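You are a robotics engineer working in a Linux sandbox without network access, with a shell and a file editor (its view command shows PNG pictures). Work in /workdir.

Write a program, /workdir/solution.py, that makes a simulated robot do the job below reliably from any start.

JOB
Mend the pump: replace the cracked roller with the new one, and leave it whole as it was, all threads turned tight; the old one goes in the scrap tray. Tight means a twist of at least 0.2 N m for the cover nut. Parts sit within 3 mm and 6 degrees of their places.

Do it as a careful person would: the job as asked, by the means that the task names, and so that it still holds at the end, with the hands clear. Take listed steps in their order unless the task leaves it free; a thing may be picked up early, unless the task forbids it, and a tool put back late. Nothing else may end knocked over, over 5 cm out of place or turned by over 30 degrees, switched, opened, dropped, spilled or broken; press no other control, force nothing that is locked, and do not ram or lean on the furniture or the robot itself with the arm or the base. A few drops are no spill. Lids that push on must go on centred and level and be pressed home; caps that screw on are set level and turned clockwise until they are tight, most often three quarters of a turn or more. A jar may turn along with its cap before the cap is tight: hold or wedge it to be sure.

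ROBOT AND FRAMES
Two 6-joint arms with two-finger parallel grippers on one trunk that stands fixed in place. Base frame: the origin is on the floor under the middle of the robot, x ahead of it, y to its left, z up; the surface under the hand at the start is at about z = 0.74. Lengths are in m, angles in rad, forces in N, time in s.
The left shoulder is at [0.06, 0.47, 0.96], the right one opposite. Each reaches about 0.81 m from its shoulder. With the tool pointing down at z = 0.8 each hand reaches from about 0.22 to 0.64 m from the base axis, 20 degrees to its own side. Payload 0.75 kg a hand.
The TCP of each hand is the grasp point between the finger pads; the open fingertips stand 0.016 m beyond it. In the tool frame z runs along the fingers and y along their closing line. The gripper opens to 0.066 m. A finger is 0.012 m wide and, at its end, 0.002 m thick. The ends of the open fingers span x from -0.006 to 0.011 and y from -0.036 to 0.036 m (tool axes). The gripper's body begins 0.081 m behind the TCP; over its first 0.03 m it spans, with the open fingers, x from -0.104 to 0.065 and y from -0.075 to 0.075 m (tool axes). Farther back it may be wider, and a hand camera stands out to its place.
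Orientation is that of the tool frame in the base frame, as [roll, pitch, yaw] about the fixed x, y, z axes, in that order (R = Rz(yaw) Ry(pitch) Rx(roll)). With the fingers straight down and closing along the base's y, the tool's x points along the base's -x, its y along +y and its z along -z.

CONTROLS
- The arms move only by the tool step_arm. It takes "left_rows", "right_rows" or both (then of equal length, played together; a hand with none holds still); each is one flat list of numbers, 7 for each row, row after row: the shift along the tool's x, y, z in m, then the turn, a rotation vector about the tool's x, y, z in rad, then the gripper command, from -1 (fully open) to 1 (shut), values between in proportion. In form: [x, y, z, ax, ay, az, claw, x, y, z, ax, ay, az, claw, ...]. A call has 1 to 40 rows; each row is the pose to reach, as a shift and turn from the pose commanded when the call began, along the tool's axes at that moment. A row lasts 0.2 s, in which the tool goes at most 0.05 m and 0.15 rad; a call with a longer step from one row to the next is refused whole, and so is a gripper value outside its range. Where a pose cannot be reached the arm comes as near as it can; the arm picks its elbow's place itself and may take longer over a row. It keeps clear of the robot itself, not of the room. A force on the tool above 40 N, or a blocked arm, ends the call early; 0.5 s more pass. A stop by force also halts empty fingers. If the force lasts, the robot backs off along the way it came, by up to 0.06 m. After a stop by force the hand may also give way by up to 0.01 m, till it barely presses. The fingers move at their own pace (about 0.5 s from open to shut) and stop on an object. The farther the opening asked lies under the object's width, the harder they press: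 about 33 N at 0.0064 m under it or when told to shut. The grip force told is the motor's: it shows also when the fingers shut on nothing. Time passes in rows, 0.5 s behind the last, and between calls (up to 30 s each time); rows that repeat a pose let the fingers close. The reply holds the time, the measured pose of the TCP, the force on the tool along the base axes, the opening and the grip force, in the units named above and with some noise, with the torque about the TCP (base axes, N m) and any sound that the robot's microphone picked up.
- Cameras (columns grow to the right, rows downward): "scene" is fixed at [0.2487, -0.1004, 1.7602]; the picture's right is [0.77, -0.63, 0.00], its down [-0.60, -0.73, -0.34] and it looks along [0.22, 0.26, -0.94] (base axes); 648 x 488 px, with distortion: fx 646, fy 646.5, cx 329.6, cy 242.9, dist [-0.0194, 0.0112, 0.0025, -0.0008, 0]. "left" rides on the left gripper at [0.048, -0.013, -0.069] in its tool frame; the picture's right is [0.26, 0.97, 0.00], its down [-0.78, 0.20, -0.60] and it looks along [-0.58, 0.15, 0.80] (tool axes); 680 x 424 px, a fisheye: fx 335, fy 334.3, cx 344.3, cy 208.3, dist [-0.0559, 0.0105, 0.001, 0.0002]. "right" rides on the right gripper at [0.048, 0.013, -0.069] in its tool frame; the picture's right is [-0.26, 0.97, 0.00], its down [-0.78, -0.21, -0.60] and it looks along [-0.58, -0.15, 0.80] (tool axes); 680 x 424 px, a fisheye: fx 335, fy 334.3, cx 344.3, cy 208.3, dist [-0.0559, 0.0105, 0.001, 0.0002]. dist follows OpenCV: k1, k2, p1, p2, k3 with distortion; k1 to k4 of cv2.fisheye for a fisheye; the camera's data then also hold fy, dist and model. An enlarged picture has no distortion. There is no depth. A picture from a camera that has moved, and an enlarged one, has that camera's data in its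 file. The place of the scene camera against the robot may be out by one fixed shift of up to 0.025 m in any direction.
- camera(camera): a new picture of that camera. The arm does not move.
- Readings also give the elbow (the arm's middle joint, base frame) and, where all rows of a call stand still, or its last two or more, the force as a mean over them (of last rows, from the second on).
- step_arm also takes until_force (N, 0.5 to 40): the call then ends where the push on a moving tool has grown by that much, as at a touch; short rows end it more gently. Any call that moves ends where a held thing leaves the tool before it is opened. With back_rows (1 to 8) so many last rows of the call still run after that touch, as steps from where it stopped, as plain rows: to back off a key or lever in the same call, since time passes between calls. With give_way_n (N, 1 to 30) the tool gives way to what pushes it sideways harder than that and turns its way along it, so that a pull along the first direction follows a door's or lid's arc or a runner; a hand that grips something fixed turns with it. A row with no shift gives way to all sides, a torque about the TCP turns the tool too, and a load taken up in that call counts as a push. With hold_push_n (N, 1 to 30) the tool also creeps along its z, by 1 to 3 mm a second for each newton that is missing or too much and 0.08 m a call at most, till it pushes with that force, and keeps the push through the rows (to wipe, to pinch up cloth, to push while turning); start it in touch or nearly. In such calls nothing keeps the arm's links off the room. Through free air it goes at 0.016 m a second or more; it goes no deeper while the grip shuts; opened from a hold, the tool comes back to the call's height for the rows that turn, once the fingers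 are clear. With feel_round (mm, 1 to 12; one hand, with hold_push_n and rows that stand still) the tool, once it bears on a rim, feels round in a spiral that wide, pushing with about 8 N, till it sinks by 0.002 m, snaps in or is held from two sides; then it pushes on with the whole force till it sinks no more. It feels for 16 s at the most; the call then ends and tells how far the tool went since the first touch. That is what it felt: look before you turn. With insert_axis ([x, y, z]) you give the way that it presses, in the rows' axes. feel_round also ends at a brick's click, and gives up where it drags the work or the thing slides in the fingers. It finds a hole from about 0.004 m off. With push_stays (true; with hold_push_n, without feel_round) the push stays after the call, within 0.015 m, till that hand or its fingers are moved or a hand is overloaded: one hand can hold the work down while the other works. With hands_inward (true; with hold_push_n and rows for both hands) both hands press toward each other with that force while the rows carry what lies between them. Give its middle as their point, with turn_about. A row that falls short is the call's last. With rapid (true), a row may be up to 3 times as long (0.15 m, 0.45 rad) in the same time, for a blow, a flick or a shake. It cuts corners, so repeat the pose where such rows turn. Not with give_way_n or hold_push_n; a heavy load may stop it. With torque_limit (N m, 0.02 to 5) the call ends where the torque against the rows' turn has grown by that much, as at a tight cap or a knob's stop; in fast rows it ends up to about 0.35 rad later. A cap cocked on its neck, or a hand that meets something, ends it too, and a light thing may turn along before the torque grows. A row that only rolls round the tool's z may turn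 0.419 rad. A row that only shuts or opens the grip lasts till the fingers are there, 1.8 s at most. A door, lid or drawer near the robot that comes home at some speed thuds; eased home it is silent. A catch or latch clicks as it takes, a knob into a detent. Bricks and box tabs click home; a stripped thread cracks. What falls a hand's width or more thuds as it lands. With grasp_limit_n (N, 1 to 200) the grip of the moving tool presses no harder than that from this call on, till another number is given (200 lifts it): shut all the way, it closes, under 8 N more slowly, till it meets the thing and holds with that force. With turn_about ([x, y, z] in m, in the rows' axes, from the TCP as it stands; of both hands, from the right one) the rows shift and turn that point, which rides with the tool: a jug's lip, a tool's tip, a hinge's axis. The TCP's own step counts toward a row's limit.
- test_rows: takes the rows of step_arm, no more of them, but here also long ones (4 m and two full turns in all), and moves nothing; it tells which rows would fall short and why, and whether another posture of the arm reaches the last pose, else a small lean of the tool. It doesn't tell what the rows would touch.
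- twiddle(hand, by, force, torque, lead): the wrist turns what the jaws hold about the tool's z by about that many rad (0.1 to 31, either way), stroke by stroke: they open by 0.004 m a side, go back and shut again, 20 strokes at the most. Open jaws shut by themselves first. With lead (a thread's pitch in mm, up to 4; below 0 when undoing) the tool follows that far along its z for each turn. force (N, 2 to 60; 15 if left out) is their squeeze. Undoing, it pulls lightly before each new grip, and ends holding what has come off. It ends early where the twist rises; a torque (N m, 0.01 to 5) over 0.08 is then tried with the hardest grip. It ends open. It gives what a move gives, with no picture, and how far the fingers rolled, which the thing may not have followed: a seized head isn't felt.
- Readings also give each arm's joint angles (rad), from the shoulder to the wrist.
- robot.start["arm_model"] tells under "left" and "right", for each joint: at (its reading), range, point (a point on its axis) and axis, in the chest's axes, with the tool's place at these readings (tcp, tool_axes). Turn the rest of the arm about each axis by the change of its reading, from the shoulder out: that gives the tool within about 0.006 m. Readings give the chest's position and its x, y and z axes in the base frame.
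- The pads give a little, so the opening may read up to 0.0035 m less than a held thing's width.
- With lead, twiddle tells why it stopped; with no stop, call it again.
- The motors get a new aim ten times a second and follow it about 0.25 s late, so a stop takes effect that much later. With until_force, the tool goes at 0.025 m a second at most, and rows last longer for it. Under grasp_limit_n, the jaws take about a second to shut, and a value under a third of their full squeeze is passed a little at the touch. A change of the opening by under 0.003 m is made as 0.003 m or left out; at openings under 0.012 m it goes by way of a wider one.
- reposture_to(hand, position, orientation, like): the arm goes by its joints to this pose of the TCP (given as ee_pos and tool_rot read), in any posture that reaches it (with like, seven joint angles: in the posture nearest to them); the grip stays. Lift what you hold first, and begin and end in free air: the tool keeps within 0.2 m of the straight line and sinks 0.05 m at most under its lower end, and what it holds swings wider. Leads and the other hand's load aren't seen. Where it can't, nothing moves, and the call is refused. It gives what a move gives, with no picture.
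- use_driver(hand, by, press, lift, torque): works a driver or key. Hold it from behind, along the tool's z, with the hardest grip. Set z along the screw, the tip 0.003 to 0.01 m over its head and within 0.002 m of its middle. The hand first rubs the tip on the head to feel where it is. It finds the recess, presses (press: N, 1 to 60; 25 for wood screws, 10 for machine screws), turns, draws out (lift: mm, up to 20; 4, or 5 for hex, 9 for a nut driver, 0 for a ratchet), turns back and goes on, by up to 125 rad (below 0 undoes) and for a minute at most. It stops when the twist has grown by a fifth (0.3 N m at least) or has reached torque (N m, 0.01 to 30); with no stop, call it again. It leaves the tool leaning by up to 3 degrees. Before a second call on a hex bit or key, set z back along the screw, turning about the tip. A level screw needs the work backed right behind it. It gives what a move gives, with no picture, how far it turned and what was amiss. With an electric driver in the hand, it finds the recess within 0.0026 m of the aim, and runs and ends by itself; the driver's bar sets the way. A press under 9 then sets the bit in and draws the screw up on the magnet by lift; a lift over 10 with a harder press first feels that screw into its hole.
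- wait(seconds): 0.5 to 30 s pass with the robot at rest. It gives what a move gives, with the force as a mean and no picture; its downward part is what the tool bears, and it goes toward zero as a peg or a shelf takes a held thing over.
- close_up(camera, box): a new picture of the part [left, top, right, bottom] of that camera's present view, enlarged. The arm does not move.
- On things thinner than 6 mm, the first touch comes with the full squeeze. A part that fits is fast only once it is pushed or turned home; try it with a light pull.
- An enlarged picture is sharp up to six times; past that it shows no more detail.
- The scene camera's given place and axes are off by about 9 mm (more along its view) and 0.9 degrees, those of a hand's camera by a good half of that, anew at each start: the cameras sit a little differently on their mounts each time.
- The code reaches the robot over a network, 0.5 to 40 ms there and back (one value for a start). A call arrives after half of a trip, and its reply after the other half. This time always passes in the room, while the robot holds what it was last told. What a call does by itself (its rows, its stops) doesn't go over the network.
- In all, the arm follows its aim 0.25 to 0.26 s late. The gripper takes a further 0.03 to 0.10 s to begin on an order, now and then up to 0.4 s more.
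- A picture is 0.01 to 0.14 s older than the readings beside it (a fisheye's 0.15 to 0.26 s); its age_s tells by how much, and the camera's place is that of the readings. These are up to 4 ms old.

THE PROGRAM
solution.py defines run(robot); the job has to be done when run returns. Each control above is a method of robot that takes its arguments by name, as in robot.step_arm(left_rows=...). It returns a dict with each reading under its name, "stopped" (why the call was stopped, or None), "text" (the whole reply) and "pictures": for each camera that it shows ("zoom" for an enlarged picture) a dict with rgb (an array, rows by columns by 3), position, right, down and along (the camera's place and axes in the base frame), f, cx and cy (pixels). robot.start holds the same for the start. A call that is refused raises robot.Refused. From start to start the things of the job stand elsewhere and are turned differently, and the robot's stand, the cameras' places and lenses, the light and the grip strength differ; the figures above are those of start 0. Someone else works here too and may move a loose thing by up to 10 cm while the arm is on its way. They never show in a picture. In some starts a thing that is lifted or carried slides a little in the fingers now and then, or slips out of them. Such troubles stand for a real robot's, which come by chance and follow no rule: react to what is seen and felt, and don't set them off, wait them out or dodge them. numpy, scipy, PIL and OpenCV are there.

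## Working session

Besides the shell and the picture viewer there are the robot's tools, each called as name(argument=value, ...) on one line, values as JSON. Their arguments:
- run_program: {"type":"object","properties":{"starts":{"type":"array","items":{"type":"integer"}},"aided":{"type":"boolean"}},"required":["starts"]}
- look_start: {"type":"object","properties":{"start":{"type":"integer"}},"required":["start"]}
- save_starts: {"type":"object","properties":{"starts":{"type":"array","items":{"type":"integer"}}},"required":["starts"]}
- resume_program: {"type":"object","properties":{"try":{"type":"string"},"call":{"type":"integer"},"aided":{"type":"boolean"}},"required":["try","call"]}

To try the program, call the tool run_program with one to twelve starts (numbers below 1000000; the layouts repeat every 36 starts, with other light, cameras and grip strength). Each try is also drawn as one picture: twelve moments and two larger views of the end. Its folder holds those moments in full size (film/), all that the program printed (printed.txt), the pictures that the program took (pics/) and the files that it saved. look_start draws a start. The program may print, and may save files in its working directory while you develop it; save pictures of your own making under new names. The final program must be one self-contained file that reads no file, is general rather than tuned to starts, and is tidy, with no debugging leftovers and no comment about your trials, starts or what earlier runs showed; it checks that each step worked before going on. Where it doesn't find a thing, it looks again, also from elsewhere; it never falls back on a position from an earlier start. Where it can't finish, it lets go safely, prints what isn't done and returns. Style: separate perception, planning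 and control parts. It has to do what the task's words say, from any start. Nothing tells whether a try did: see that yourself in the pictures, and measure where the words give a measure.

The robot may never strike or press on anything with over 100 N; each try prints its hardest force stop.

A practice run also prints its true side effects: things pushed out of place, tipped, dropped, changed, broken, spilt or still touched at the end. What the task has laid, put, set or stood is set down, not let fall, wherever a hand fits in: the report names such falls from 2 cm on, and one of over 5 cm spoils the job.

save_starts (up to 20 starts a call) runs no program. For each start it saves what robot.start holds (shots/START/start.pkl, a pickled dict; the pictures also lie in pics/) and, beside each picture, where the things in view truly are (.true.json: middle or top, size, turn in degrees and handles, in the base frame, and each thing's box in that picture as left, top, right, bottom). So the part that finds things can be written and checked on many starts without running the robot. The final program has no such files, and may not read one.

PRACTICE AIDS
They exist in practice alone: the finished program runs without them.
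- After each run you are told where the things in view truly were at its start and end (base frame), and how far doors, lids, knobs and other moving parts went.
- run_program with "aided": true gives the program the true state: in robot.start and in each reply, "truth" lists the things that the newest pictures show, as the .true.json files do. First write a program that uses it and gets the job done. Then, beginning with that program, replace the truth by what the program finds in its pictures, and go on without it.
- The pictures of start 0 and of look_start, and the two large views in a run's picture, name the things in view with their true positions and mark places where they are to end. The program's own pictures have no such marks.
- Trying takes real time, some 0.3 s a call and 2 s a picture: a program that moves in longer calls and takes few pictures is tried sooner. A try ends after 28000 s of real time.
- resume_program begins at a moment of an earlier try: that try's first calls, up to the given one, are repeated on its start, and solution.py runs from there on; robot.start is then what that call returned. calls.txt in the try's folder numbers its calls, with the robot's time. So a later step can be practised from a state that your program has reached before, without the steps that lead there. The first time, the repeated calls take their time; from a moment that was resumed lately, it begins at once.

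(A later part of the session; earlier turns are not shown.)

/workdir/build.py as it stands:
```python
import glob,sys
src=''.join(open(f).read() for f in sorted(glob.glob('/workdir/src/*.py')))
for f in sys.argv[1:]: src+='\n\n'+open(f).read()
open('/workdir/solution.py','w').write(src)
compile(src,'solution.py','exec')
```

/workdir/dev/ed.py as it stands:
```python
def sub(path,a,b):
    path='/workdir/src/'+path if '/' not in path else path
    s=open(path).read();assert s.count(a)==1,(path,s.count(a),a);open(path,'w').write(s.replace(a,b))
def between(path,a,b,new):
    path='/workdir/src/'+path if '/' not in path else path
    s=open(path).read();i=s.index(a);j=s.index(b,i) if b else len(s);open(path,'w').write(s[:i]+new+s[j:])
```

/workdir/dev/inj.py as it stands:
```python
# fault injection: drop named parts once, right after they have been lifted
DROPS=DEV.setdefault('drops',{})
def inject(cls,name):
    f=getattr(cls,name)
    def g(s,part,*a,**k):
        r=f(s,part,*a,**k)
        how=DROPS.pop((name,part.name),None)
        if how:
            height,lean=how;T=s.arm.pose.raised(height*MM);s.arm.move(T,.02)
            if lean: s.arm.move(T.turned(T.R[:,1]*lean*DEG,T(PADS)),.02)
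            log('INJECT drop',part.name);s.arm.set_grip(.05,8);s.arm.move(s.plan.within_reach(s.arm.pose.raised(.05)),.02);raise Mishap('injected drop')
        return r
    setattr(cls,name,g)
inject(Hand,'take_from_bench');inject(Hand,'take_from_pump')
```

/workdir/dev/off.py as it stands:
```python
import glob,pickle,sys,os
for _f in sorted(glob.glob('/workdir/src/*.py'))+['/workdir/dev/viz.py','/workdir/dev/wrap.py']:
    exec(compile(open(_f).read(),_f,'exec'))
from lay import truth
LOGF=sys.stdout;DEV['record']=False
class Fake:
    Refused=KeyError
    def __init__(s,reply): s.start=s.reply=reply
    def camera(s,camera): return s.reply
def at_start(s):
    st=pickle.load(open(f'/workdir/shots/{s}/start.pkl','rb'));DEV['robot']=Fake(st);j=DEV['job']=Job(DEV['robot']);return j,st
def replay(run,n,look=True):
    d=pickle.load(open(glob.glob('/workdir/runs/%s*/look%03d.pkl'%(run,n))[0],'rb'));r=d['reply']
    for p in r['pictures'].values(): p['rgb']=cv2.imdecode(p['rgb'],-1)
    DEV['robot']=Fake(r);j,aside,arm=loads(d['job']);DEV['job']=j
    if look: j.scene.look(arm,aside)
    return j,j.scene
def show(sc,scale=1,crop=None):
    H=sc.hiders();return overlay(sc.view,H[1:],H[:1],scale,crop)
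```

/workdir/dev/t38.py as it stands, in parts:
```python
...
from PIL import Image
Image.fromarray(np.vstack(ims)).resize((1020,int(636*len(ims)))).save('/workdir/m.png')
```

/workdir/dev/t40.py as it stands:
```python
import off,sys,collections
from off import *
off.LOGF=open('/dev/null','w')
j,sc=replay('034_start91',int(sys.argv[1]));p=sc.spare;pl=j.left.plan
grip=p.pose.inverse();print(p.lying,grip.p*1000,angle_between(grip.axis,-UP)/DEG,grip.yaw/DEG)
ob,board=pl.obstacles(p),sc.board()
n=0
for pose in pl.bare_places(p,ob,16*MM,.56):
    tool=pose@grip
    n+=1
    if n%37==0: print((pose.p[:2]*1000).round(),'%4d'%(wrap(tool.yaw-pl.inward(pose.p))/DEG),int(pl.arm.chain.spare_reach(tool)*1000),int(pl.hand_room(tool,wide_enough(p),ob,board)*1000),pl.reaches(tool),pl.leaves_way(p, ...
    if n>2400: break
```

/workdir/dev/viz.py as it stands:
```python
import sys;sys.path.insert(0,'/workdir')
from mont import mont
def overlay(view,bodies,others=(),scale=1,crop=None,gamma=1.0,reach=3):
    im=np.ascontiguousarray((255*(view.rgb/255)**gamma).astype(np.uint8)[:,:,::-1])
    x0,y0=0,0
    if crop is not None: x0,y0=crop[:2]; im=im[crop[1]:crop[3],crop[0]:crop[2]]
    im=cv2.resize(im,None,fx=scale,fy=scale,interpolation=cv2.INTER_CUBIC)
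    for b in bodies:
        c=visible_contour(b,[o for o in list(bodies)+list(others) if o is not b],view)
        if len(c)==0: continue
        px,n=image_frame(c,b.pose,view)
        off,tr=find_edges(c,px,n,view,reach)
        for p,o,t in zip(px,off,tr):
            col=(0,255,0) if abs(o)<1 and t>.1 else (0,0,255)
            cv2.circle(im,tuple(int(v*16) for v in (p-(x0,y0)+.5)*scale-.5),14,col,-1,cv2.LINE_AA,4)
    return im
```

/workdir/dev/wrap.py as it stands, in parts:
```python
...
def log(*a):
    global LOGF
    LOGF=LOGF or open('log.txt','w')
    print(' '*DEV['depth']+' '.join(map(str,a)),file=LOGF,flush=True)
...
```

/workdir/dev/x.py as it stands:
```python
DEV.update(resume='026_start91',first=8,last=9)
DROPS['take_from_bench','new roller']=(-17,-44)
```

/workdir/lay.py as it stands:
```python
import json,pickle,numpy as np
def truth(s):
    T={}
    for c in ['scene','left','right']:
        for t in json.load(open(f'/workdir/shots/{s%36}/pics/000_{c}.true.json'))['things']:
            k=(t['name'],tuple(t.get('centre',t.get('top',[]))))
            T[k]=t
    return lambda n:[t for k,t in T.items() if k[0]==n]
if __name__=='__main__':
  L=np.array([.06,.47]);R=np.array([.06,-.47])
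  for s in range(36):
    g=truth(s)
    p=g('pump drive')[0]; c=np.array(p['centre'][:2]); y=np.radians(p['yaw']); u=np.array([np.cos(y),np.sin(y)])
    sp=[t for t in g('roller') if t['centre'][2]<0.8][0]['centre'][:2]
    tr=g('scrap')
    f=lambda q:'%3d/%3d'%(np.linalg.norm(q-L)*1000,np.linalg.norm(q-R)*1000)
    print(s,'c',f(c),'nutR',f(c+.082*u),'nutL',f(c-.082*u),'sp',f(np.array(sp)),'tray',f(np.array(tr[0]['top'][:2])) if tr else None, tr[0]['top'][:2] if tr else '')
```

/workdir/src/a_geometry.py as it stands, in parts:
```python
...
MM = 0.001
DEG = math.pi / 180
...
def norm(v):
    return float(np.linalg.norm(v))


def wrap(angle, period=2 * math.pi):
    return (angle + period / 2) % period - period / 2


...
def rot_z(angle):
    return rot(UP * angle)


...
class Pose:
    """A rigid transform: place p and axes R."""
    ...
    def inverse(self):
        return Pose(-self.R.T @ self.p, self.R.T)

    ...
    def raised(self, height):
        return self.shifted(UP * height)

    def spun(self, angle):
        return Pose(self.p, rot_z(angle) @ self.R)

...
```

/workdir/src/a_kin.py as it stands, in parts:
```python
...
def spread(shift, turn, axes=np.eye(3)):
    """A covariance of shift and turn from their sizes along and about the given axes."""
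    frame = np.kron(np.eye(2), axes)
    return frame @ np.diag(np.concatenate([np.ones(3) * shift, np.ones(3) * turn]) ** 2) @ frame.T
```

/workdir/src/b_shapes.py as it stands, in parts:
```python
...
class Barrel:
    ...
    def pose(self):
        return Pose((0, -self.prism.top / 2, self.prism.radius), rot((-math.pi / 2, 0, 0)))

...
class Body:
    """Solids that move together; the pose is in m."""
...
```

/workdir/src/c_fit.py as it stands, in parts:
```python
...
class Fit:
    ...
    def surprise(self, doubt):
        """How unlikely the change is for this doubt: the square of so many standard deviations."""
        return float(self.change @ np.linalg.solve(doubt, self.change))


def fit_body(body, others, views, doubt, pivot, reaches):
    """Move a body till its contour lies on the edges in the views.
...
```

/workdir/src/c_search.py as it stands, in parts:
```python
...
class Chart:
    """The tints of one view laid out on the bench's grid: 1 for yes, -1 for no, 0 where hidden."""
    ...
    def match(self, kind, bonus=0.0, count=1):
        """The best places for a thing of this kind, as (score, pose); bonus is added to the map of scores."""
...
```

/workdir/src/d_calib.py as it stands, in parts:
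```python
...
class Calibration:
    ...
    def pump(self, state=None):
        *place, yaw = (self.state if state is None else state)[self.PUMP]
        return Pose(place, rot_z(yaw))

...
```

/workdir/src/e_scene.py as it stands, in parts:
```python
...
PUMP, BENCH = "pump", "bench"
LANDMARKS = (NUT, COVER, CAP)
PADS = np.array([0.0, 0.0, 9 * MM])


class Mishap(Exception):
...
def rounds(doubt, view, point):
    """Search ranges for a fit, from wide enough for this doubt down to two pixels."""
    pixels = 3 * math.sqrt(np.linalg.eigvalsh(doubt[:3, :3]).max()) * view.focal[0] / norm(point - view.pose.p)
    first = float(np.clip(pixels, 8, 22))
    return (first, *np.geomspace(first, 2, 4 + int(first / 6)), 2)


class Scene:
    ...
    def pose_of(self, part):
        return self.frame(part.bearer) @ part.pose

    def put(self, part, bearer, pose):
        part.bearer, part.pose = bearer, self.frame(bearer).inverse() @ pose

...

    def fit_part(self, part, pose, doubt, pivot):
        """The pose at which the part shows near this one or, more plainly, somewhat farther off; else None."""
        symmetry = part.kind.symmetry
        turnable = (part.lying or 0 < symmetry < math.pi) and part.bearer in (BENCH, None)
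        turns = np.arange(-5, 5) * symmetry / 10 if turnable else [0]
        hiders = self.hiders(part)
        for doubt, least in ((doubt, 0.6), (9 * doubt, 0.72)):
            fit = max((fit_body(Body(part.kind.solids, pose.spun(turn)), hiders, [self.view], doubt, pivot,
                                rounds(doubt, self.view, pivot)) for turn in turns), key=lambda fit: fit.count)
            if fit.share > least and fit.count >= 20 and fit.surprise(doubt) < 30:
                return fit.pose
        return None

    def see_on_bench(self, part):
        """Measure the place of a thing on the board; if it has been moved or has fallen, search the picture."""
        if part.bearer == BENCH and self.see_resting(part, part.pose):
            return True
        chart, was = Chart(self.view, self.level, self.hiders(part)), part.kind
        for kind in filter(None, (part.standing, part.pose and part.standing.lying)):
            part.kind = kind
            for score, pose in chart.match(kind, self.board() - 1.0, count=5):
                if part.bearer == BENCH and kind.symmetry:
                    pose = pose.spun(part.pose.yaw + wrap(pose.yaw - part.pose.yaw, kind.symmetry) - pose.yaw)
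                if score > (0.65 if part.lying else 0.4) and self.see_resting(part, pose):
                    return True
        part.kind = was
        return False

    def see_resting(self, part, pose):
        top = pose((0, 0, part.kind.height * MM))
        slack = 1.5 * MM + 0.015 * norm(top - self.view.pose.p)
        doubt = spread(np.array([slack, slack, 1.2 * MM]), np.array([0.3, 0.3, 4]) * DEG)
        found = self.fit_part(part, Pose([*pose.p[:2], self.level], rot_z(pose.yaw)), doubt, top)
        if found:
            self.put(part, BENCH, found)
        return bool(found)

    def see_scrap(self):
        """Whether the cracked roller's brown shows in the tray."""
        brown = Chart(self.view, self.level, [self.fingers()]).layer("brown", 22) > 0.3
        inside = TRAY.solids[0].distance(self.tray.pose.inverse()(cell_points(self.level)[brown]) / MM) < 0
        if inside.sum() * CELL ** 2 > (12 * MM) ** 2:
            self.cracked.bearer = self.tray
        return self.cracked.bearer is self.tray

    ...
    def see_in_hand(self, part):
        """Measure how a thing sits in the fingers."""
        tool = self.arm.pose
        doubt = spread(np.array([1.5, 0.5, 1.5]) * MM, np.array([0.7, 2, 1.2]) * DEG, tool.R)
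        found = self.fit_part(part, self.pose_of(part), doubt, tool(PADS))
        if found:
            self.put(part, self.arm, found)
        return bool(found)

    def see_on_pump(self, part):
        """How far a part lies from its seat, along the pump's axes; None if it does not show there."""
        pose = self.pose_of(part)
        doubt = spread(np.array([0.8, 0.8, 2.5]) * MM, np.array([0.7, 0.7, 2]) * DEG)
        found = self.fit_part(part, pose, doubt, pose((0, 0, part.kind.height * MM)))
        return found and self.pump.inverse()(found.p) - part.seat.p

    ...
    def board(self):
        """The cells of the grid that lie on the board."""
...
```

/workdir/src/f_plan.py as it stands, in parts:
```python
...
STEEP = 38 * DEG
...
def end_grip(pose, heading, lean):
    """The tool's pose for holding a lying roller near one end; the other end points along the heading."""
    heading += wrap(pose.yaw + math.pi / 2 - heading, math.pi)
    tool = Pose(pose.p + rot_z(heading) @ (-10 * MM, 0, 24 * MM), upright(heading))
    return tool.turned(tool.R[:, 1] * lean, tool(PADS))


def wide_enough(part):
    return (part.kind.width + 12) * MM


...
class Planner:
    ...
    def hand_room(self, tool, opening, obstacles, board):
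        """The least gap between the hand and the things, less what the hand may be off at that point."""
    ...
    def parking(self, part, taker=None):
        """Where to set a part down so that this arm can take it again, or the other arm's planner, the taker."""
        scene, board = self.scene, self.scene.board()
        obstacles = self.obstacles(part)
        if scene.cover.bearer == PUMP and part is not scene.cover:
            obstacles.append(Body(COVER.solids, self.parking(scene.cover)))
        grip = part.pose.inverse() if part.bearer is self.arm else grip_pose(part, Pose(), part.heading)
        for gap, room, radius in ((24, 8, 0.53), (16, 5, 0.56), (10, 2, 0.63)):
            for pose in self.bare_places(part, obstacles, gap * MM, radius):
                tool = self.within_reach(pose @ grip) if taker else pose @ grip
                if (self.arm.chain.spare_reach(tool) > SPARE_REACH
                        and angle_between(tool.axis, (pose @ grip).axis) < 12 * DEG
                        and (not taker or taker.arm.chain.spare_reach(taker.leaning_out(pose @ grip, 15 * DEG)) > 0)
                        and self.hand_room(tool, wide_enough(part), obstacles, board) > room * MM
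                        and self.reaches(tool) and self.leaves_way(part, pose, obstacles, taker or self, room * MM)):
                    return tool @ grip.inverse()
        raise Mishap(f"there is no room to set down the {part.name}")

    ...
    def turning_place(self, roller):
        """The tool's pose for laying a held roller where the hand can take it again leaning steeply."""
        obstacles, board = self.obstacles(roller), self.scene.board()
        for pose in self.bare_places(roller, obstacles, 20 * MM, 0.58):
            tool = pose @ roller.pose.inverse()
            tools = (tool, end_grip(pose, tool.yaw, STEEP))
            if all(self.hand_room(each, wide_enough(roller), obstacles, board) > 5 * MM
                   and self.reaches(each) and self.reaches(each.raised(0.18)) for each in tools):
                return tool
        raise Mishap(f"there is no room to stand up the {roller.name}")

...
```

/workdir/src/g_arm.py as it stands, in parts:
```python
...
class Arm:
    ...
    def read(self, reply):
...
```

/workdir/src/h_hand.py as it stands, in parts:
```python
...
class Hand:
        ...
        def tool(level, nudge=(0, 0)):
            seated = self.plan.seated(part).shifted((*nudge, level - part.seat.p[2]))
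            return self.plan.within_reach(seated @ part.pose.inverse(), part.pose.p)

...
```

```bash
cd /workdir/dev && sed -i 's/if n%37==0/if n%97==0/' t40.py && python3 t40.py 13
```

```text
True [ 0.   3.1 18. ] 15.877387440461291 89.9998107790501
[489. 126.] -112 31 0 True False | [408.  45.]   22 109 -21 True False | [390.  36.]  -45 99 -19 True False | [372.  27.] -112 39 -9 True False | [336.  27.]   22 136 -19 True True | [390.  18.]   90 43 0 True True | [345.   9.] -135 21 0 True True | [345.  -9.]   45 87 -19 True True | [435. 387.]    0 279 0 True True | [462. 387.]  -67 213 0 True True | [435. 405.] -112 199 -19 True True | [525. 360.] -135 85 -19 True True | [480. 396.]    0 237 -1 True True | [525. 369.]   44 169 0 True True | [507. 387.]  112 126 0 True True | [498. 396.]  -45 200 -19 True True | [471. 414.] -112 165 -19 True True | [534. 378.]   22 175 0 True True | [516. 396.]   90 140 0 True True | [570. 351.]  -22 134 0 True True | [498. 414.]  -90 160 -19 True True | [489. 423.]    0 232 -1 True True | [498. 423.]    0 223 -1 True True | [435. 450.]   22 283 -2 True True | 
```

```bash
cd /workdir/dev && python3 - <<'E'
from ed import *
sub('f_plan.py','''                        and self.hand_room(tool, wide_enough(part), obstacles, board) > room * MM
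''','''                        and self.hand_room(tool.raised(4 * MM), wide_enough(part), obstacles, board) > room * MM
''')
sub('f_plan.py','''            tools = (tool, end_grip(pose, tool.yaw, STEEP))
''','''            tools = (tool.raised(4 * MM), end_grip(pose, tool.yaw, STEEP))
''')
between('e_scene.py','''    def fit_part(self''','''    def see_on_bench''','''    def fit_part(self, part, pose, doubt, pivot, least=0.6):
        """The pose at which the part shows near this one or, more plainly, somewhat farther off; else None."""
        symmetry = part.kind.symmetry
        turnable = (part.lying or 0 < symmetry < math.pi) and part.bearer in (BENCH, None)
        turns = np.arange(-5, 5) * symmetry / 10 if turnable else [0]
        hiders = self.hiders(part)
        for doubt, least in ((doubt, least), (9 * doubt, PLAINLY)):
            fit = max((fit_body(Body(part.kind.solids, pose.spun(turn)), hiders, [self.view], doubt, pivot,
                                rounds(doubt, self.view, pivot)) for turn in turns), key=lambda fit: fit.count)
            if fit.share > least and fit.count >= 20 and fit.surprise(doubt) < 30:
                return fit.pose
        return None

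''')
sub('e_scene.py','''and self.see_resting(part, pose):
                    return True
        part.kind''','''and self.see_resting(part, pose, PLAINLY):
                    return True
        part.kind''')
sub('e_scene.py','def see_resting(self, part, pose):','def see_resting(self, part, pose, least=0.6):')
sub('e_scene.py','rot_z(pose.yaw)), doubt, top)','rot_z(pose.yaw)), doubt, top, least)')
sub('e_scene.py','''PADS = np.array([0.0, 0.0, 9 * MM])
''','''PADS = np.array([0.0, 0.0, 9 * MM])
PLAINLY = 0.72
''')
E
grep -n "fit new roller" ../runs/034_start91/log.txt | sed -n 1,14p; cat ../src/c_fit.py
```

```text
5:  . fit new roller 1.00/176 d[ 1.5 -0.7  0.3] [-0.  -0.1  0. ]
8:  . fit new roller 0.81/148 d[0.1 0.2 1.3] [-0.1 -0.1 -0. ]
19:   . fit new roller 0.44/87 d[ 1.2  0.  -0.7] [-0.  -0.2 -0. ]
20:   . fit new roller 0.43/82 d[  1.6 -11.9   0.1] [-0.  0. -0.]
23:   . fit new roller 0.23/41 d[-13.4  -7.8   0.3] [-0. -0. -0.]
24:   . fit new roller 0.35/60 d[-11.8   8.8  -0.2] [ 0.  0. -0.]
27:   . fit new roller 0.51/96 d[0.7 0.8 0.1] [ 0. -0.  0.]
28:   . fit new roller 0.63/106 d[ 3.  -0.  -0.3] [-0. -0.  0.]
33:  . fit new roller 0.18/36 d[ 2.7  0.6 -0.1] [-0.  0.  0.]
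34:  . fit new roller 0.10/19 d[-4.4 -0.7 -0.2] [-0.  0. -0.]
43:   . fit new roller 0.38/71 d[  4.  -11.7   0.1] [-0.  -0.1 -0. ]
44:   . fit new roller 0.44/86 d[ 2.2  0.8 -0.1] [-0. -0. -0.]
45:   . fit new roller 0.44/85 d[ 2.9 -6.6  0.1] [-0. -0. -0.]
46:   . fit new roller 0.44/85 d[ 3.3  9.6 -0.8] [-0.1 -0.1 -0. ]


# ============================================================================ perception: pictures and contours

class View:
    """One picture with its lens and the pose of its camera (x right, y down, z ahead)."""

    def __init__(self, picture, pose=None):
        self.rgb = np.asarray(picture["rgb"], np.float32)
        self.smooth = cv2.GaussianBlur(self.rgb, (0, 0), 0.8)
        self.pose = pose or camera_pose(picture)
        self.focal = np.array([picture["f"], picture.get("fy", picture["f"])], float)
        self.centre = np.array([picture["cx"], picture["cy"]], float) - PIXEL_MIDDLE
        self.model, self.dist = picture.get("model"), np.asarray(picture.get("dist", np.zeros(5)), float)
        self.size = np.array(self.rgb.shape[1::-1])

    def project(self, points):
        """Pixels of points; far outside the picture for those that the lens cannot see."""
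        local = (np.asarray(points, float) - self.pose.p) @ self.pose.R
        xy = local[..., :2] / np.maximum(local[..., 2:], 1e-6)
        r = np.maximum(np.linalg.norm(xy, axis=-1, keepdims=True), 1e-9)
        if self.model == "fisheye":
            theta = np.arctan(r)
            xy = xy / r * theta * np.polyval([*self.dist[3::-1], 1], theta ** 2)
            xy = np.where(theta > FISHEYE_RIM, 1e3, xy)
        elif self.model:
            k1, k2, p1, p2 = self.dist[:4]
            x, y = xy[..., :1], xy[..., 1:]
            skew = np.concatenate([2 * p1 * x * y + p2 * (r ** 2 + 2 * x ** 2),
                                   2 * p2 * x * y + p1 * (r ** 2 + 2 * y ** 2)], axis=-1)
            xy = np.where(r > 1.2, 1e3, xy * (1 + k1 * r ** 2 + k2 * r ** 4) + skew)
        return xy * self.focal + self.centre

    def inside(self, pixels, margin=2):
        return np.all((pixels >= margin) & (pixels <= self.size - 1 - margin), axis=-1)

    def colours(self, pixels):
        """Colours at a 2-D array of pixels."""
        grid = np.clip(pixels, -10, 5000).astype(np.float32)
        return cv2.remap(self.smooth, grid[..., 0], grid[..., 1], cv2.INTER_LINEAR, borderMode=cv2.BORDER_REPLICATE)


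PIXEL_MIDDLE = 0.5
FISHEYE_RIM = 58 * DEG


def camera_pose(picture):
    axes = np.column_stack([picture["right"], picture["down"], picture["along"]])
    return Pose(picture["position"], rot(rotvec(axes)))


def cast(bodies, eye, rays, skip=None):
    """Distance to the first solid along each ray, and its material.

    skip is (body, numbers): for each ray, the one solid of that body that it passes through.
    """
    depth, material = np.full(len(rays), np.inf), np.zeros(len(rays), int)
    for body in bodies:
        start, local = body.pose.inverse()(eye) / MM, rays @ body.pose.R
        for number, solid in enumerate(body.solids):
            if solid.colour == "glass":
                continue
            t = solid.hit(start, local) * MM
            nearer = t < depth
            if skip is not None and body is skip[0]:
                nearer &= skip[1] != number
            depth[nearer], material[nearer] = t[nearer], MATERIALS.index(solid.colour)
    return depth, material


@dataclass
class Contour:
    """Visible contour points of a body (in its frame) and the step in colour expected across each."""
    points: np.ndarray
    normals: np.ndarray
    step: np.ndarray
    weight: np.ndarray

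    def __getitem__(self, chosen):
        return Contour(*(values[chosen] for values in vars(self).values()))

    def __len__(self):
        return len(self.points)


def visible_contour(body, others, view):
    eye = view.pose.p
    local_eye = body.pose.inverse()(eye) / MM
    pieces = [(k, s, *s.edges(local_eye)) for k, s in enumerate(body.solids) if s.weight]
    points, normals = (np.concatenate([piece[i] for piece in pieces]) for i in (2, 3))
    number, own, weight, shade = np.vstack([
        np.tile([k, MATERIALS.index(s.colour), s.weight, getattr(s, "shade", 0)], (len(p), 1))
        for k, s, p, _ in pieces]).T
    number, own, points = number.astype(int), own.astype(int), points * MM
    probes = body.pose(points + 0.4 * MM * normals) - eye
    depth, behind = cast([body, *others], eye, unit(probes), (body, number))
    step = np.where(shade[:, None], shade[:, None] * PALETTE[MATERIALS.index("white")], PALETTE[own] - PALETTE[behind])
    strength = np.linalg.norm(step, axis=1)
    on_board = (behind == 0) & (PALETTE[own].sum(axis=1) > 250)
    step[on_board] -= 0.7 * step[on_board].mean(axis=1, keepdims=True)
    keep = (depth > np.linalg.norm(probes, axis=1) - 1.5 * MM) & (strength > 55)
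    keep &= ((behind != MATERIALS.index("unknown")) | (shade != 0)) & view.inside(view.project(body.pose(points)), 4)
    return Contour(points, normals, unit(step), weight)[keep]


def image_frame(contour, pose, view):
    """Pixels of the contour points and their outward normals in the picture."""
    points = pose(contour.points)
    along = np.cross(contour.normals @ pose.R.T, unit(points - view.pose.p))
    pixels = view.project(points)
    tangent = unit(view.project(points + 1e-5 * along) - pixels)
    normal = np.column_stack([tangent[:, 1], -tangent[:, 0]])
    outward = view.project(pose(contour.points + 1e-5 * contour.normals)) - pixels
    return pixels, normal * np.sign(np.sum(normal * outward, axis=1))[:, None]


def edge_responses(contour, pixels, normals, view, reach):
    """For each point, how well the picture steps as expected, from reach pixels inside to reach outside."""
    offsets = np.arange(-reach - 1, reach + 1.01, 0.5)
    spots = pixels[:, None] + offsets[:, None] * normals[:, None]
    tangents = (normals[:, ::-1] * (1, -1))[:, None]
    colours = sum(view.colours(spots + side * tangents) for side in (-1.2, 0, 1.2)) / 3
    profile = np.einsum("nkc,nc->nk", colours, contour.step)
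    slope = (profile[:, :-2] - profile[:, 2:]) * view.inside(spots[:, 1:-1], 1)
    return offsets[1:-1], slope / (colours.mean(axis=(1, 2))[:, None] + 25)


def find_edges(contour, pixels, normals, view, reach):
    """Offsets in pixels to the best edge near each point, and how far each can be trusted (0 to 1)."""
    offsets, response = edge_responses(contour, pixels, normals, view, reach)
    middle = response[:, 1:-1]
    peaks = (middle >= response[:, :-2]) & (middle > response[:, 2:]) & (middle > 0)
    score = np.where(peaks, np.sqrt(np.maximum(middle, 0)) * np.exp(-0.5 * (offsets[1:-1] / reach) ** 2), 0)
    rows, best = np.arange(len(pixels)), score.argmax(axis=1) + 1
    before, peak, after = (response[rows, best + i] for i in (-1, 0, 1))
    fine = 0.25 * (before - after) / np.minimum(before - 2 * peak + after, -1e-9)
    trust = np.clip((peak - 0.012) / 0.05, 0, 1) * (score.max(axis=1) > 0)
    return offsets[best] + np.clip(fine, -0.25, 0.25), trust


@dataclass
class Fit:
    """A fitted pose, the share of the contour that was found, and the uncertainty (shift, turn)."""
    pose: Pose
    share: float
    count: int
    change: np.ndarray
    covariance: np.ndarray

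    def surprise(self, doubt):
        """How unlikely the change is for this doubt: the square of so many standard deviations."""
        return float(self.change @ np.linalg.solve(doubt, self.change))


def fit_body(body, others, views, doubt, pivot, reaches):
    """Move a body till its contour lies on the edges in the views.

    doubt is the covariance of its given pose at the pivot; reaches are the search ranges of the
    rounds, in pixels of a hand camera's plain picture.
    """
    stiffness = np.linalg.inv(doubt)
    change, result = np.zeros(6), Fit(body.pose, 0.0, 0, np.zeros(6), doubt)
    for reach in reaches:
        moved = Body(body.solids, nudged(body.pose, change, pivot))
        rows = []
        for view in views:
            contour = visible_contour(moved, others, view)
            if len(contour) < 5:
                continue
            scale = max(1.0, view.focal[0] / 335) ** (1.0 if reach > 3 else 0.5)
            pixels, normals = image_frame(contour, moved.pose, view)
            offsets, trust = find_edges(contour, pixels, normals, view, math.ceil(reach * scale))
            slopes = [np.sum((view.project(nudged(body.pose, change + d, pivot)(contour.points)) - pixels) * normals, 1)
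                      for d in np.eye(6) * 1e-5]
            slopes = np.column_stack(slopes) / 1e-5
            trust = trust * (np.abs(slopes).max(axis=1) < 1e6)
            rows.append(np.column_stack([slopes / scale, offsets / scale, trust, contour.weight]))
        if not rows:
            return result
        rows = np.vstack(rows)
        slopes, (offsets, trust, weight) = rows[:, :6], rows[:, 6:].T
        step, noise = np.zeros(6), EDGE_NOISE * max(1.0, reach / 4)
        for width in np.geomspace(reach, max(0.5, reach / 6), 8):
            w = trust * weight / (1 + ((offsets - slopes @ step) / width) ** 2) ** 2 / noise ** 2
            information = slopes.T @ (slopes * w[:, None]) + stiffness
            step = np.linalg.solve(information, slopes.T @ (w * offsets) - stiffness @ change)
        change = change + step
        good = (np.abs(offsets - slopes @ step) * weight < 1.0) & (trust > 0.1)
        result = Fit(nudged(body.pose, change, pivot), float(np.average(good, weights=weight)), int(good.sum()),
                     change, np.linalg.inv(information))
    return result


EDGE_NOISE = 1.0
```

```bash
cd /workdir && for d in runs/025_* runs/026_*; do echo "$(basename $d): $(sed -n '/STEP 0/,/STEP 1/p' $d/log.txt | grep '# look\|\. fit\|= see_on' | awk '/# look/{printf "|"} /\. fit/{l=$5} /= see_on/&&/True/{printf " %s:%s",$3,l}')"; done; python3 build.py dev/wrap.py dev/inj.py dev/x.py
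```

```text
025_start37: || new:0.85/147 scrap:0.93/172|
025_start38: | new:0.90/160|| scrap:0.70/139
025_start41: | new:0.92/165| scrap:0.78/154|
025_start42: || new:0.94/163 scrap:0.97/150|
025_start44: | new:0.86/155|| scrap:0.71/103
025_start47: || new:0.79/140| scrap:0.73/104||
025_start54: || new:0.87/158| scrap:0.73/69
025_start60: || new:0.92/140 scrap:0.84/126|
025_start62: || new:0.92/165 scrap:0.97/193|
025_start64: | new:1.00/181|| scrap:0.69/137
025_start70: || new:0.90/163 scrap:0.97/192|
025_start71: || new:0.99/179||| scrap:0.90/156
026_start100: | new:1.00/181|| scrap:0.72/142
026_start101: | new:0.92/158|||| scrap:0.94/150
026_start107: || new:0.91/167| scrap:0.66/71
026_start78: || new:0.94/164 scrap:0.94/147|
026_start80: | new:0.80/150|| scrap:1.00/139
026_start83: || new:0.95/169| scrap:0.75/94||
026_start84: | new:1.00/180|| scrap:0.78/61
026_start90: || new:0.92/168| scrap:0.61/76
026_start91: || scrap:0.82/163||| new:0.97/173
026_start96: || new:0.84/144 scrap:0.78/117|
026_start98: || new:0.86/159 scrap:0.95/188|
026_start99: | new:1.00/177| scrap:0.99/168|
```

resume_program(try="026_start91", call=236, aided=true)

```text
start 91: the program ran to its end; ended at 726 s after 136 calls; force stops 0; side effects: none; picture: runs/035_start91/film.png
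truly, at the start (base frame, m): pump drive middle [0.364, 0.185, 0.821], turned -85.0 degrees; roller middle [0.566, 0.093, 0.765], turned 53.0 degrees; roller middle [0.378, 0.165, 0.847], turned -85.0 degrees; roller middle [0.374, 0.208, 0.847], turned -85.0 degrees; roller plate middle [0.364, 0.185, 0.872], turned -85.0 degrees; pump cover middle [0.364, 0.185, 0.884], turned -85.0 degrees; shaft cap middle [0.364, 0.185, 0.891], turned -85.0 degrees; cover nut middle [0.357, 0.267, 0.858], turned -85.0 degrees; cover nut middle [0.37, 0.104, 0.858], turned -85.0 degrees; cracked roller middle [0.339, 0.183, 0.847], turned -85.0 degrees; scrap top [0.519, 0.023, 0.754], turned -180.0 degrees; brown mailer middle [0.415, -0.54, 0.741], turned -90.0 degrees; brown mailer left outer wall middle [0.415, -0.4, 0.741], turned to 0.0 degrees (shut 90.0, open 0.0); brown mailer left front ear middle [0.318, -0.405, 0.741], turned to -0.0 degrees (shut 90.0, open 0.0); brown mailer front wall middle [0.317, -0.54, 0.741], turned to 0.0 degrees (shut 90.0, open 0.0); brown mailer left wall top middle [0.415, -0.365, 0.741], turned to 0.0 degrees (shut 90.0, open 0.0)
truly, at the end (base frame, m): pump drive middle [0.363, 0.185, 0.821], turned -85.0 degrees; roller middle [0.338, 0.183, 0.847], turned 109.0 degrees; roller middle [0.377, 0.165, 0.847], turned -85.0 degrees; roller middle [0.373, 0.208, 0.847], turned -85.0 degrees; roller plate middle [0.349, 0.405, 0.76], turned -125.0 degrees; pump cover middle [0.509, 0.252, 0.789], turned -70.0 degrees; shaft cap middle [0.375, 0.341, 0.758], turned -157.0 degrees; cover nut middle [0.303, 0.334, 0.758], turned 93.0 degrees; cover nut middle [0.43, 0.333, 0.758], turned 112.0 degrees; cracked roller middle [0.507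, 0.03, 0.769], turned -133.0 degrees; scrap top [0.519, 0.023, 0.754], turned -180.0 degrees; brown mailer left front ear middle [0.318, -0.405, 0.741], turned to -0.0 degrees (shut 90.0, open 0.0); brown mailer left wall top middle [0.415, -0.365, 0.741], turned to 0.0 degrees (shut 90.0, open 0.0); brown mailer left inner wall middle [0.415, -0.331, 0.741], turned to 0.0 degrees (shut 90.0, open 0.0); brown mailer left outer wall middle [0.415, -0.4, 0.741], turned to 0.0 degrees (shut 90.0, open 0.0); sample label middle [0.536, -0.235, 0.815], turned -90.0 degrees
truly, parts that move: brown mailer left outer wall turns from 90 (shut) to 0 (open) degrees: 0 at the start, 0 to 0 on the way, 0 at the end; brown mailer left front ear turns from 90 (shut) to 0 (open) degrees: -0 at the start, -0 to -0 on the way, -0 at the end; brown mailer front wall turns from 90 (shut) to 0 (open) degrees: 0 at the start, 0 to 0 on the way, 0 at the end; brown mailer left wall top turns from 90 (shut) to 0 (open) degrees: 0 at the start, 0 to 0 on the way, 0 at the end; brown mailer left inner wall turns from 90 (shut) to 0 (open) degrees: 0 at the start, 0 to 0 on the way, 0 at the end; brown mailer left back ear turns from 90 (shut) to 0 (open) degrees: 0 at the start, 0 to 0 on the way, 0 at the end
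The pump is mended and closed, and the cracked roller is in the scrap tray.
```

```bash
cd /workdir && cut -c1-170 runs/035_start91/log.txt | grep -v 'v off\|v sink\|\. fit\|# look' | sed -n '8,60p'
```

```text
MISHAP Mishap('injected drop') t=549
> get_clear t=549
 > search t=552
> find new roller t=558
 > search new roller t=558
  = see_on_bench new roller -> False 
  = see_on_bench new roller(lying) -> True TRUE [103. 191.  -4.] y140 t90 | est [102.7 191.   -0.2] y136 t0.1
STEP 8 fit the new roller t=564.4
> take_from_bench new roller(lying) t=564
 = see_on_bench new roller(lying) -> True TRUE [103. 191.  -4.] y140 t90 | est [101.6 191.9   0.5] y139 t0.0
 = see_on_bench new roller(lying) -> True TRUE [103. 191.  -4.] y140 t90 | est [101.2 191.8   1.2] y139 t0.1
 = hold new roller(lying) -> None TRUE [103. 191.  -4.] y140 t90 | est [101.5 191.6   1.2] y139 t0.1
> park new roller(lying) t=586
 = parking new roller(lying) None -> [426.  387.  748.7] TRUE [105. 191.  19.] y140 t91 | est [103.2 192.2  23.7] y139 t0.4
 > set_down new roller(lying) [424.2 387.4 767.6] t=586
 = see_on_bench new roller(lying) -> True TRUE [-195.   76.   -4.] y162 t90 | est [-197.    76.6   -0.2] y162 t0.0
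> take_from_bench new roller(lying) t=603
 = see_on_bench new roller(lying) -> True TRUE [-195.   76.   -4.] y162 t90 | est [-197.1   76.3   -0.3] y162 t0.0
 = see_on_bench new roller(lying) -> True TRUE [-195.   76.   -4.] y162 t90 | est [-197.    75.9   -0.4] y162 t0.0
 = hold new roller(lying) -> None TRUE [-195.   76.   -4.] y162 t90 | est [-197.1   75.9   -0.4] y162 t0.0
> stand_up new roller(lying) t=626
 = turning_place new roller(lying) -> [426.  396.  768.2] cpu 4.9 TRUE [-197.   75.   20.] y162 t90 | est [-198.4   75.5   23.3] y163 t0.2
 > set_down new roller(lying) [426.  396.  768.2] t=626
 > take_from_bench new roller(lying) . t=642
  = see_on_bench new roller(lying) -> True TRUE [-205.   76.   -4.] y163 t90 | est [-206.4   74.4   -0.7] y163 t0.1
  = see_on_bench new roller(lying) -> True TRUE [-205.   76.   -4.] y163 t90 | est [-206.8   74.5   -0.5] y164 t0.1
  = hold new roller(lying) -> None TRUE [-205.   76.   -4.] y163 t90 | est [-206.7   74.4   -0.5] y164 t0.1
 > park new roller t=660
  = parking new roller None -> [453.  378.  748.7] TRUE [-205.   76.   20.] y163 t90 | est [-211.4   57.5   33.7] y113 t76.0
  > set_down new roller [448.9 378.8 784.7] t=660
  = see_on_bench new roller -> True TRUE [-185.  103.    0.] y175 t180 | est [-186.6  103.8    0.1] y83 t0.2
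> take_from_bench new roller t=678
 = see_on_bench new roller -> True TRUE [-185.  103.    0.] y175 t180 | est [-186.   103.6   -0.2] y83 t0.0
 = see_on_bench new roller -> True TRUE [-185.  103.    0.] y175 t180 | est [-186.5  103.4   -0.4] y83 t0.1
 ~ settle 6s [-0.7  0.7 -0.9] [-0.1  0.2 -0.5]
 = hold new roller -> None TRUE [-186.  105.    1.] y175 t180 | est [-187.2  103.7   -0.4] y83 t0.1
> put_in_pump new roller t=698
 = see_in_hand new roller -> True TRUE [ -1. -24. 164.] y-167 t179 | est [ -1.6 -23.7 163.1] y101 t0.5
 = see_in_hand new roller -> True TRUE [ -0. -25. 133.] y-167 t179 | est [ -0.2 -24.4 133. ] y102 t0.6
 = lower new roller . 0.0820 0.0060 -> True TRUE [ -0. -25.  82.] y-166 t179 | est [ -0.  -24.6  81.3] y102 t0.5
= offset_from_seat new roller -> [0.3 0.3 0.4] TRUE [ -0. -25.  82.] y-166 t180 | est [  0. -25.  82.] y0 t0.0
END t=726
```

```bash
cd /workdir/dev && cat > t41.py <<'E'
import off,sys
from off import *
off.LOGF=open('/dev/null','w')
R={'new':([],[]),'scrap':([],[])}
for d in sorted(glob.glob('/workdir/runs/02[56]_*')):
    run=os.path.basename(d);s=int(run.split('start')[1]);g=truth(s%36)
    t=g('pump drive')[0];TP=Pose(t['centre'][:2]+[.75],rot_z(t['yaw']*DEG)).inverse()
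    txt=open(d+'/log.txt').read().split('STEP 1')[0];n=txt.count('# look')
    for k in range(1,n+1):
        j,sc=replay(run,k)
        if not sc.pump: continue
        for p in (sc.spare,sc.tray):
            p.bearer=None
        for p in (sc.spare,sc.tray):
            ch=Chart(sc.view,sc.level,sc.hiders(p))
            for score,pose in ch.match(p.kind,sc.board()-1.,count=5):
                if score<.4: continue
                DEV['fits']=[];ok=sc.see_resting(p,pose);f=DEV['fits'][-1];p.bearer=None
                if ok: R[p.name.split()[0]][0].append((run[9:],k,round(score*100),round(f.share*100),f.count,*(sc.pump.inverse()(p.pose.p)[:2]*1000).round().astype(int).tolist()))
for k,(a,_) in R.items():
    print(k);print(*[x for x in a if x[2]+x[3]<165],sep='\n');print(len(a))
E
timeout 570 python3 t41.py
```

```text
new
('38', 1, 44, 98, 43, 96, 90)
('38', 2, 56, 89, 145, -52, -165)
('44', 3, 78, 82, 154, -89, 187)
('47', 4, 43, 95, 171, -163, -89)
('60', 2, 61, 91, 142, -1, 100)
('62', 3, 76, 86, 122, -22, 115)
('64', 1, 62, 100, 181, -179, 165)
('70', 2, 75, 89, 165, 32, 143)
('70', 3, 78, 85, 147, 34, 143)
('100', 1, 63, 100, 181, -180, 165)
('101', 5, 61, 100, 179, -80, -180)
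('80', 1, 78, 80, 150, -89, 187)
('80', 1, 65, 80, 150, -89, 187)
('80', 2, 71, 88, 161, -90, 188)
('84', 3, 83, 67, 131, -51, 163)
('91', 5, 64, 96, 172, 109, 194)
('96', 2, 61, 84, 144, -1, 100)
('98', 2, 75, 86, 159, -23, 115)
('98', 3, 80, 68, 100, -22, 114)
('99', 1, 65, 61, 80, 136, -206)
('99', 1, 53, 65, 74, 113, -196)
('99', 2, 62, 90, 130, -211, 49)
65
scrap
('37', 2, 57, 93, 172, 239, 101)
('37', 2, 50, 96, 178, 247, 103)
('37', 2, 46, 97, 180, 248, 103)
('37', 3, 48, 99, 197, 236, 104)
('38', 2, 44, 95, 134, 233, 84)
('38', 3, 93, 70, 139, 232, 86)
('38', 3, 50, 98, 194, 232, 87)
('41', 2, 79, 78, 154, 203, 121)
('41', 2, 55, 98, 194, 200, 121)
('41', 2, 51, 77, 153, 202, 121)
('41', 3, 54, 97, 192, 203, 128)
('41', 3, 53, 97, 193, 203, 128)
('41', 3, 47, 97, 192, 203, 128)
('42', 2, 59, 97, 150, 186, 114)
('42', 3, 42, 78, 101, 184, 116)
('42', 3, 40, 87, 114, 184, 117)
('44', 3, 53, 100, 147, 238, 91)
('44', 3, 48, 100, 147, 238, 91)
('47', 3, 74, 73, 104, 185, 35)
('47', 3, 54, 68, 88, 193, 23)
('47', 3, 55, 73, 105, 185, 35)
('47', 3, 48, 98, 147, 184, 37)
('47', 3, 47, 73, 104, 185, 35)
('47', 5, 81, 82, 107, 184, 32)
('47', 5, 72, 82, 106, 184, 32)
('47', 5, 68, 69, 79, 176, 43)
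('47', 5, 55, 69, 80, 175, 43)
('54', 3, 48, 73, 69, 232, 99)
('60', 2, 53, 84, 126, 186, 118)
('60', 3, 44, 93, 136, 186, 125)
('62', 2, 62, 100, 198, 223, 134)
('62', 2, 55, 100, 198, 223, 134)
('62', 3, 51, 90, 132, 217, 139)
('62', 3, 44, 90, 132, 217, 139)
('64', 3, 55, 97, 193, 213, -58)
('70', 2, 60, 99, 196, 224, 114)
('70', 2, 61, 97, 192, 218, 114)
('70', 3, 56, 65, 100, 217, 117)
('70', 3, 42, 92, 143, 218, 121)
('71', 5, 69, 87, 151, 222, 39)
('71', 5, 61, 100, 177, 225, 38)
('71', 5, 53, 87, 151, 221, 39)
('100', 3, 83, 72, 142, 210, -59)
('100', 3, 50, 99, 197, 212, -58)
('100', 3, 47, 100, 198, 212, -58)
('101', 5, 48, 94, 150, 151, 134)
('107', 3, 56, 66, 71, 208, 32)
('107', 3, 40, 92, 96, 226, 44)
('78', 2, 60, 93, 146, 186, 114)
('78', 3, 48, 89, 108, 184, 120)
('78', 3, 46, 89, 108, 184, 120)
('78', 3, 43, 89, 108, 184, 120)
('80', 3, 64, 100, 139, 239, 92)
('80', 3, 48, 100, 138, 239, 92)
('80', 3, 41, 100, 139, 238, 91)
('83', 3, 70, 75, 94, 185, 35)
('83', 3, 52, 73, 85, 193, 23)
('83', 3, 49, 75, 94, 185, 35)
('83', 3, 45, 99, 126, 184, 38)
('83', 5, 72, 83, 108, 184, 32)
('83', 5, 71, 69, 80, 176, 44)
('83', 5, 53, 69, 80, 176, 44)
('84', 3, 46, 78, 61, 172, 111)
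('84', 3, 42, 80, 64, 172, 111)
('90', 3, 62, 61, 76, 235, 124)
('90', 3, 53, 100, 113, 246, 118)
('90', 3, 43, 72, 85, 232, 100)
('91', 2, 61, 81, 161, 179, 142)
('91', 3, 81, 79, 156, 175, 144)
('91', 3, 70, 79, 156, 175, 144)
('91', 3, 60, 100, 198, 175, 144)
('96', 2, 70, 78, 117, 185, 116)
('96', 2, 52, 76, 114, 185, 116)
('96', 2, 42, 76, 114, 184, 116)
('96', 3, 62, 70, 138, 186, 120)
('96', 3, 56, 70, 138, 186, 120)
('98', 2, 63, 99, 196, 227, 135)
('98', 2, 57, 99, 196, 228, 135)
('98', 3, 60, 60, 81, 209, 121)
('98', 3, 48, 98, 109, 217, 138)
('98', 3, 47, 95, 106, 217, 138)
('99', 2, 42, 99, 168, 255, 18)
101
```

```bash
cd /workdir/dev && cat > t42.py <<'E'
import off,sys
from off import *
off.LOGF=open('/dev/null','w')
j,sc=replay('025_start38',1);p=sc.spare;p.bearer=None
ch=Chart(sc.view,sc.level,sc.hiders(p))
for score,pose in ch.match(p.kind,sc.board()-1.,count=5):
    DEV['fits']=[];ok=sc.see_resting(p,pose);f=DEV['fits'][-1]
    print(round(score,2),ok,round(f.share,2),f.count,sc.pump.inverse()(pose.p)*1000,sc.pump.inverse()(f.pose.p)*1000)
    if ok and score<.5: cv2.imwrite('/workdir/m.png',show(sc,1.5))
    p.bearer=None
E
python3 t42.py
```

```text
0.74 True 0.97 173 [ -52.9 -163.4    0. ] [ -52.5 -164.5   -0.4]
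0.44 True 0.98 43 [123.5 101.5   0. ] [95.8 89.9 -0.2]
0.41 False 0.25 19 [ 334.3 -123.3    0. ] [ 336.4 -130.7    0. ]
0.34 True 0.97 173 [ -33.4 -168.4    0. ] [ -52.4 -164.6   -0.1]
0.36 False 0.17 16 [-247.1 -116.1    0. ] [-279.3 -102.2    0.7]
```

View /workdir/m.png

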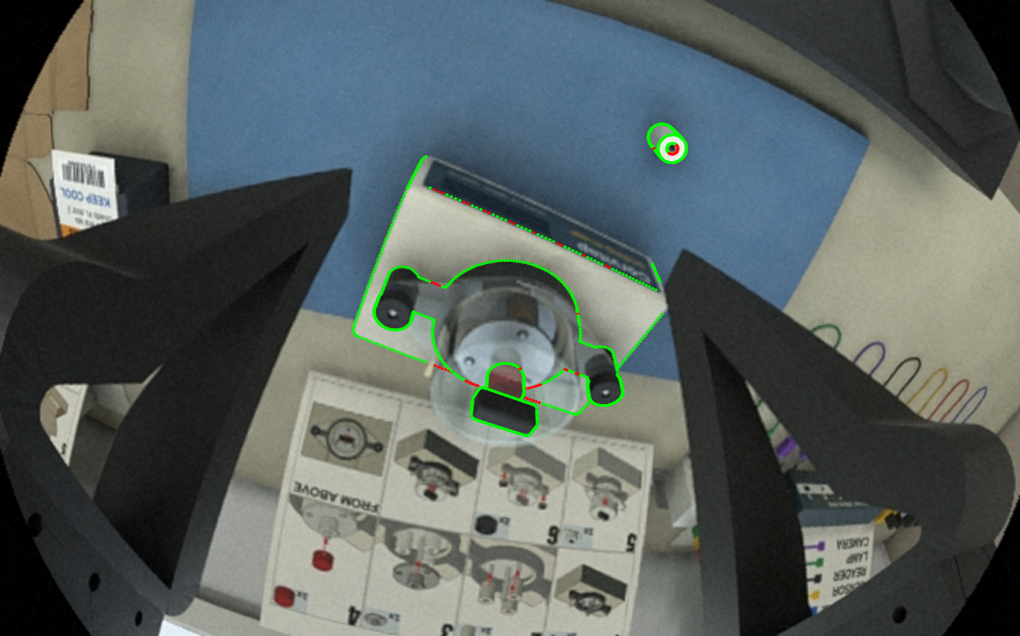

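```bash
cd /workdir/dev && python3 - <<'E'
from ed import *
between('e_scene.py','''    def fit_part(self''','''    def see_scrap''','''    def fit_part(self, part, pose, doubt, pivot, least=0.6):
        """The fit of a part that shows near this pose or, more plainly, somewhat farther off; else None."""
        symmetry = part.kind.symmetry
        turnable = (part.lying or 0 < symmetry < math.pi) and part.bearer in (BENCH, None)
        turns = np.arange(-5, 5) * symmetry / 10 if turnable else [0]
        hiders = self.hiders(part)
        for doubt, least in ((doubt, least), (9 * doubt, PLAINLY)):
            fit = max((fit_body(Body(part.kind.solids, pose.spun(turn)), hiders, [self.view], doubt, pivot,
                                rounds(doubt, self.view, pivot)) for turn in turns), key=lambda fit: fit.count)
            if fit.share > least and fit.count >= 20 and fit.surprise(doubt) < 30:
                return fit
        return None

    def fit_resting(self, part, pose, least=0.6):
        top = pose((0, 0, part.kind.height * MM))
        slack = 1.5 * MM + 0.015 * norm(top - self.view.pose.p)
        doubt = spread(np.array([slack, slack, 1.2 * MM]), np.array([0.3, 0.3, 4]) * DEG)
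        return self.fit_part(part, Pose([*pose.p[:2], self.level], rot_z(pose.yaw)), doubt, top, least)

    def fit_anywhere(self, part):
        """Search the picture for a thing on the board; one that has been lost may lie on its side."""
        chart, was = Chart(self.view, self.level, self.hiders(part)), part.kind
        for part.kind in filter(None, (part.standing, part.pose and part.standing.lying)):
            fits = [self.fit_resting(part, pose, PLAINLY)
                    for score, pose in chart.match(part.kind, self.board() - 1.0, count=5)
                    if score > (0.65 if part.lying else 0.4)]
            fits = [fit for fit in fits if fit and fit.count >= 60]
            if fits:
                return max(fits, key=lambda fit: fit.count)
        part.kind = was
        return None

    def see_on_bench(self, part):
        """Measure the place of a thing on the board, even if it has been moved or has fallen."""
        known = part.bearer == BENCH
        fit = known and self.fit_resting(part, part.pose) or self.fit_anywhere(part)
        if fit:
            turn = wrap(part.pose.yaw - fit.pose.yaw) if known else 0.0
            self.put(part, BENCH, fit.pose.spun(turn - wrap(turn, part.kind.symmetry) if part.kind.symmetry else 0))
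        return bool(fit)

''')
sub('e_scene.py','''        found = self.fit_part(part, self.pose_of(part), doubt, tool(PADS))
        if found:
            self.put(part, self.arm, found)
        return bool(found)''','''        fit = self.fit_part(part, self.pose_of(part), doubt, tool(PADS))
        if fit:
            self.put(part, self.arm, fit.pose)
        return bool(fit)''')
sub('e_scene.py','''        found = self.fit_part(part, pose, doubt, pose((0, 0, part.kind.height * MM)))
        return found and self.pump.inverse()(found.p) - part.seat.p''','''        fit = self.fit_part(part, pose, doubt, pose((0, 0, part.kind.height * MM)))
        return fit and self.pump.inverse()(fit.pose.p) - part.seat.p''')
E
grep -n "def wrap" -A4 ../src/a_geometry.py; cat > t41.py <<'E'
import off,sys
from off import *
off.LOGF=open('/dev/null','w')
for d in sorted(glob.glob('/workdir/runs/02[56]_*')):
    run=os.path.basename(d)
    txt=open(d+'/log.txt').read().split('STEP 1')[0];n=txt.count('# look');out=[]
    for k in range(1,n+1):
        j,sc=replay(run,k)
        if not sc.pump: continue
        for p in (sc.spare,sc.tray): p.bearer=p.pose=None
        for p in (sc.spare,sc.tray):
            f=sc.fit_anywhere(p)
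            if f: out.append('%d%s:%d/%d(%d,%d)'%(k,p.name[0],f.share*100,f.count,*sc.pump.inverse()(f.pose.p)[:2]*1000))
    print(run[9:],*sorted(out,key=lambda s:s[1]))
E
timeout 570 python3 t41.py
```

```text
33:def wrap(angle, period=2 * math.pi):
34-    return (angle + period / 2) % period - period / 2
35-
36-
37-def ramp(values, low, high):
37 2n:95/167(-143,30) 2s:96/180(247,103) 3s:99/197(236,103)
38 1n:97/173(-52,-164) 2n:89/145(-52,-164) 3n:100/180(-52,-164) 2s:95/134(233,83) 3s:98/195(232,86)
41 1n:100/179(-208,-37) 2n:91/164(-207,-38) 3n:100/180(-207,-38) 2s:97/194(200,121) 3s:97/193(203,128)
42 2n:100/173(-241,24) 3n:100/181(-240,24) 2s:96/150(186,113) 3s:87/114(184,117)
44 1n:86/160(-89,187) 2n:97/176(-90,188) 3n:82/154(-89,187) 3s:100/147(237,90)
47 2n:92/166(-163,-89) 4n:94/171(-163,-88) 3s:98/147(184,37) 5s:82/107(184,31)
54 2n:87/162(-20,127) 3s:73/69(231,99)
60 2n:91/142(0,100) 2s:84/126(186,117) 3s:93/136(185,124)
62 2n:91/167(-23,114) 3n:86/122(-22,114) 2s:100/198(223,134) 3s:90/132(216,138)
64 1n:100/181(-179,164) 2n:97/170(-179,163) 3s:98/195(213,-57)
70 2n:89/165(32,142) 3n:84/147(33,143) 2s:98/196(224,114) 3s:94/147(218,120)
71 2n:99/180(30,143) 5n:97/176(30,143) 5s:100/177(224,38)
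100 1n:100/181(-179,164) 2n:100/174(-179,163) 3s:100/198(212,-57)
101 1n:91/158(-79,-181) 3n:100/179(-80,-180) 4n:94/170(-80,-181) 5n:100/179(-80,-180) 5s:93/150(150,133)
107 2n:91/167(30,143) 3s:92/96(225,44)
78 2n:93/164(-241,24) 3n:100/181(-241,24) 2s:93/147(186,114) 3s:88/108(183,119)
80 1n:80/150(-89,187) 2n:87/161(-90,187) 3n:100/181(-90,187) 3s:100/139(238,91)
83 2n:94/169(-163,-89) 4n:93/168(-163,-87) 3s:99/126(184,37) 5s:83/108(184,32)
84 1n:100/180(-50,164) 2n:92/169(-51,163) 3s:80/64(171,111)
90 2n:92/168(-20,127) 3s:100/113(245,117)
91 5n:95/172(109,194) 2s:82/163(178,141) 3s:100/198(175,143) 5s:99/197(176,141)
96 2n:84/144(0,99) 2s:78/117(185,116) 3s:94/187(186,122)
98 2n:86/159(-23,114) 2s:98/196(227,134) 3s:98/109(216,138)
99 1n:99/177(-210,48) 2n:89/130(-211,48) 3n:100/180(-211,48) 2s:99/168(255,18)
```

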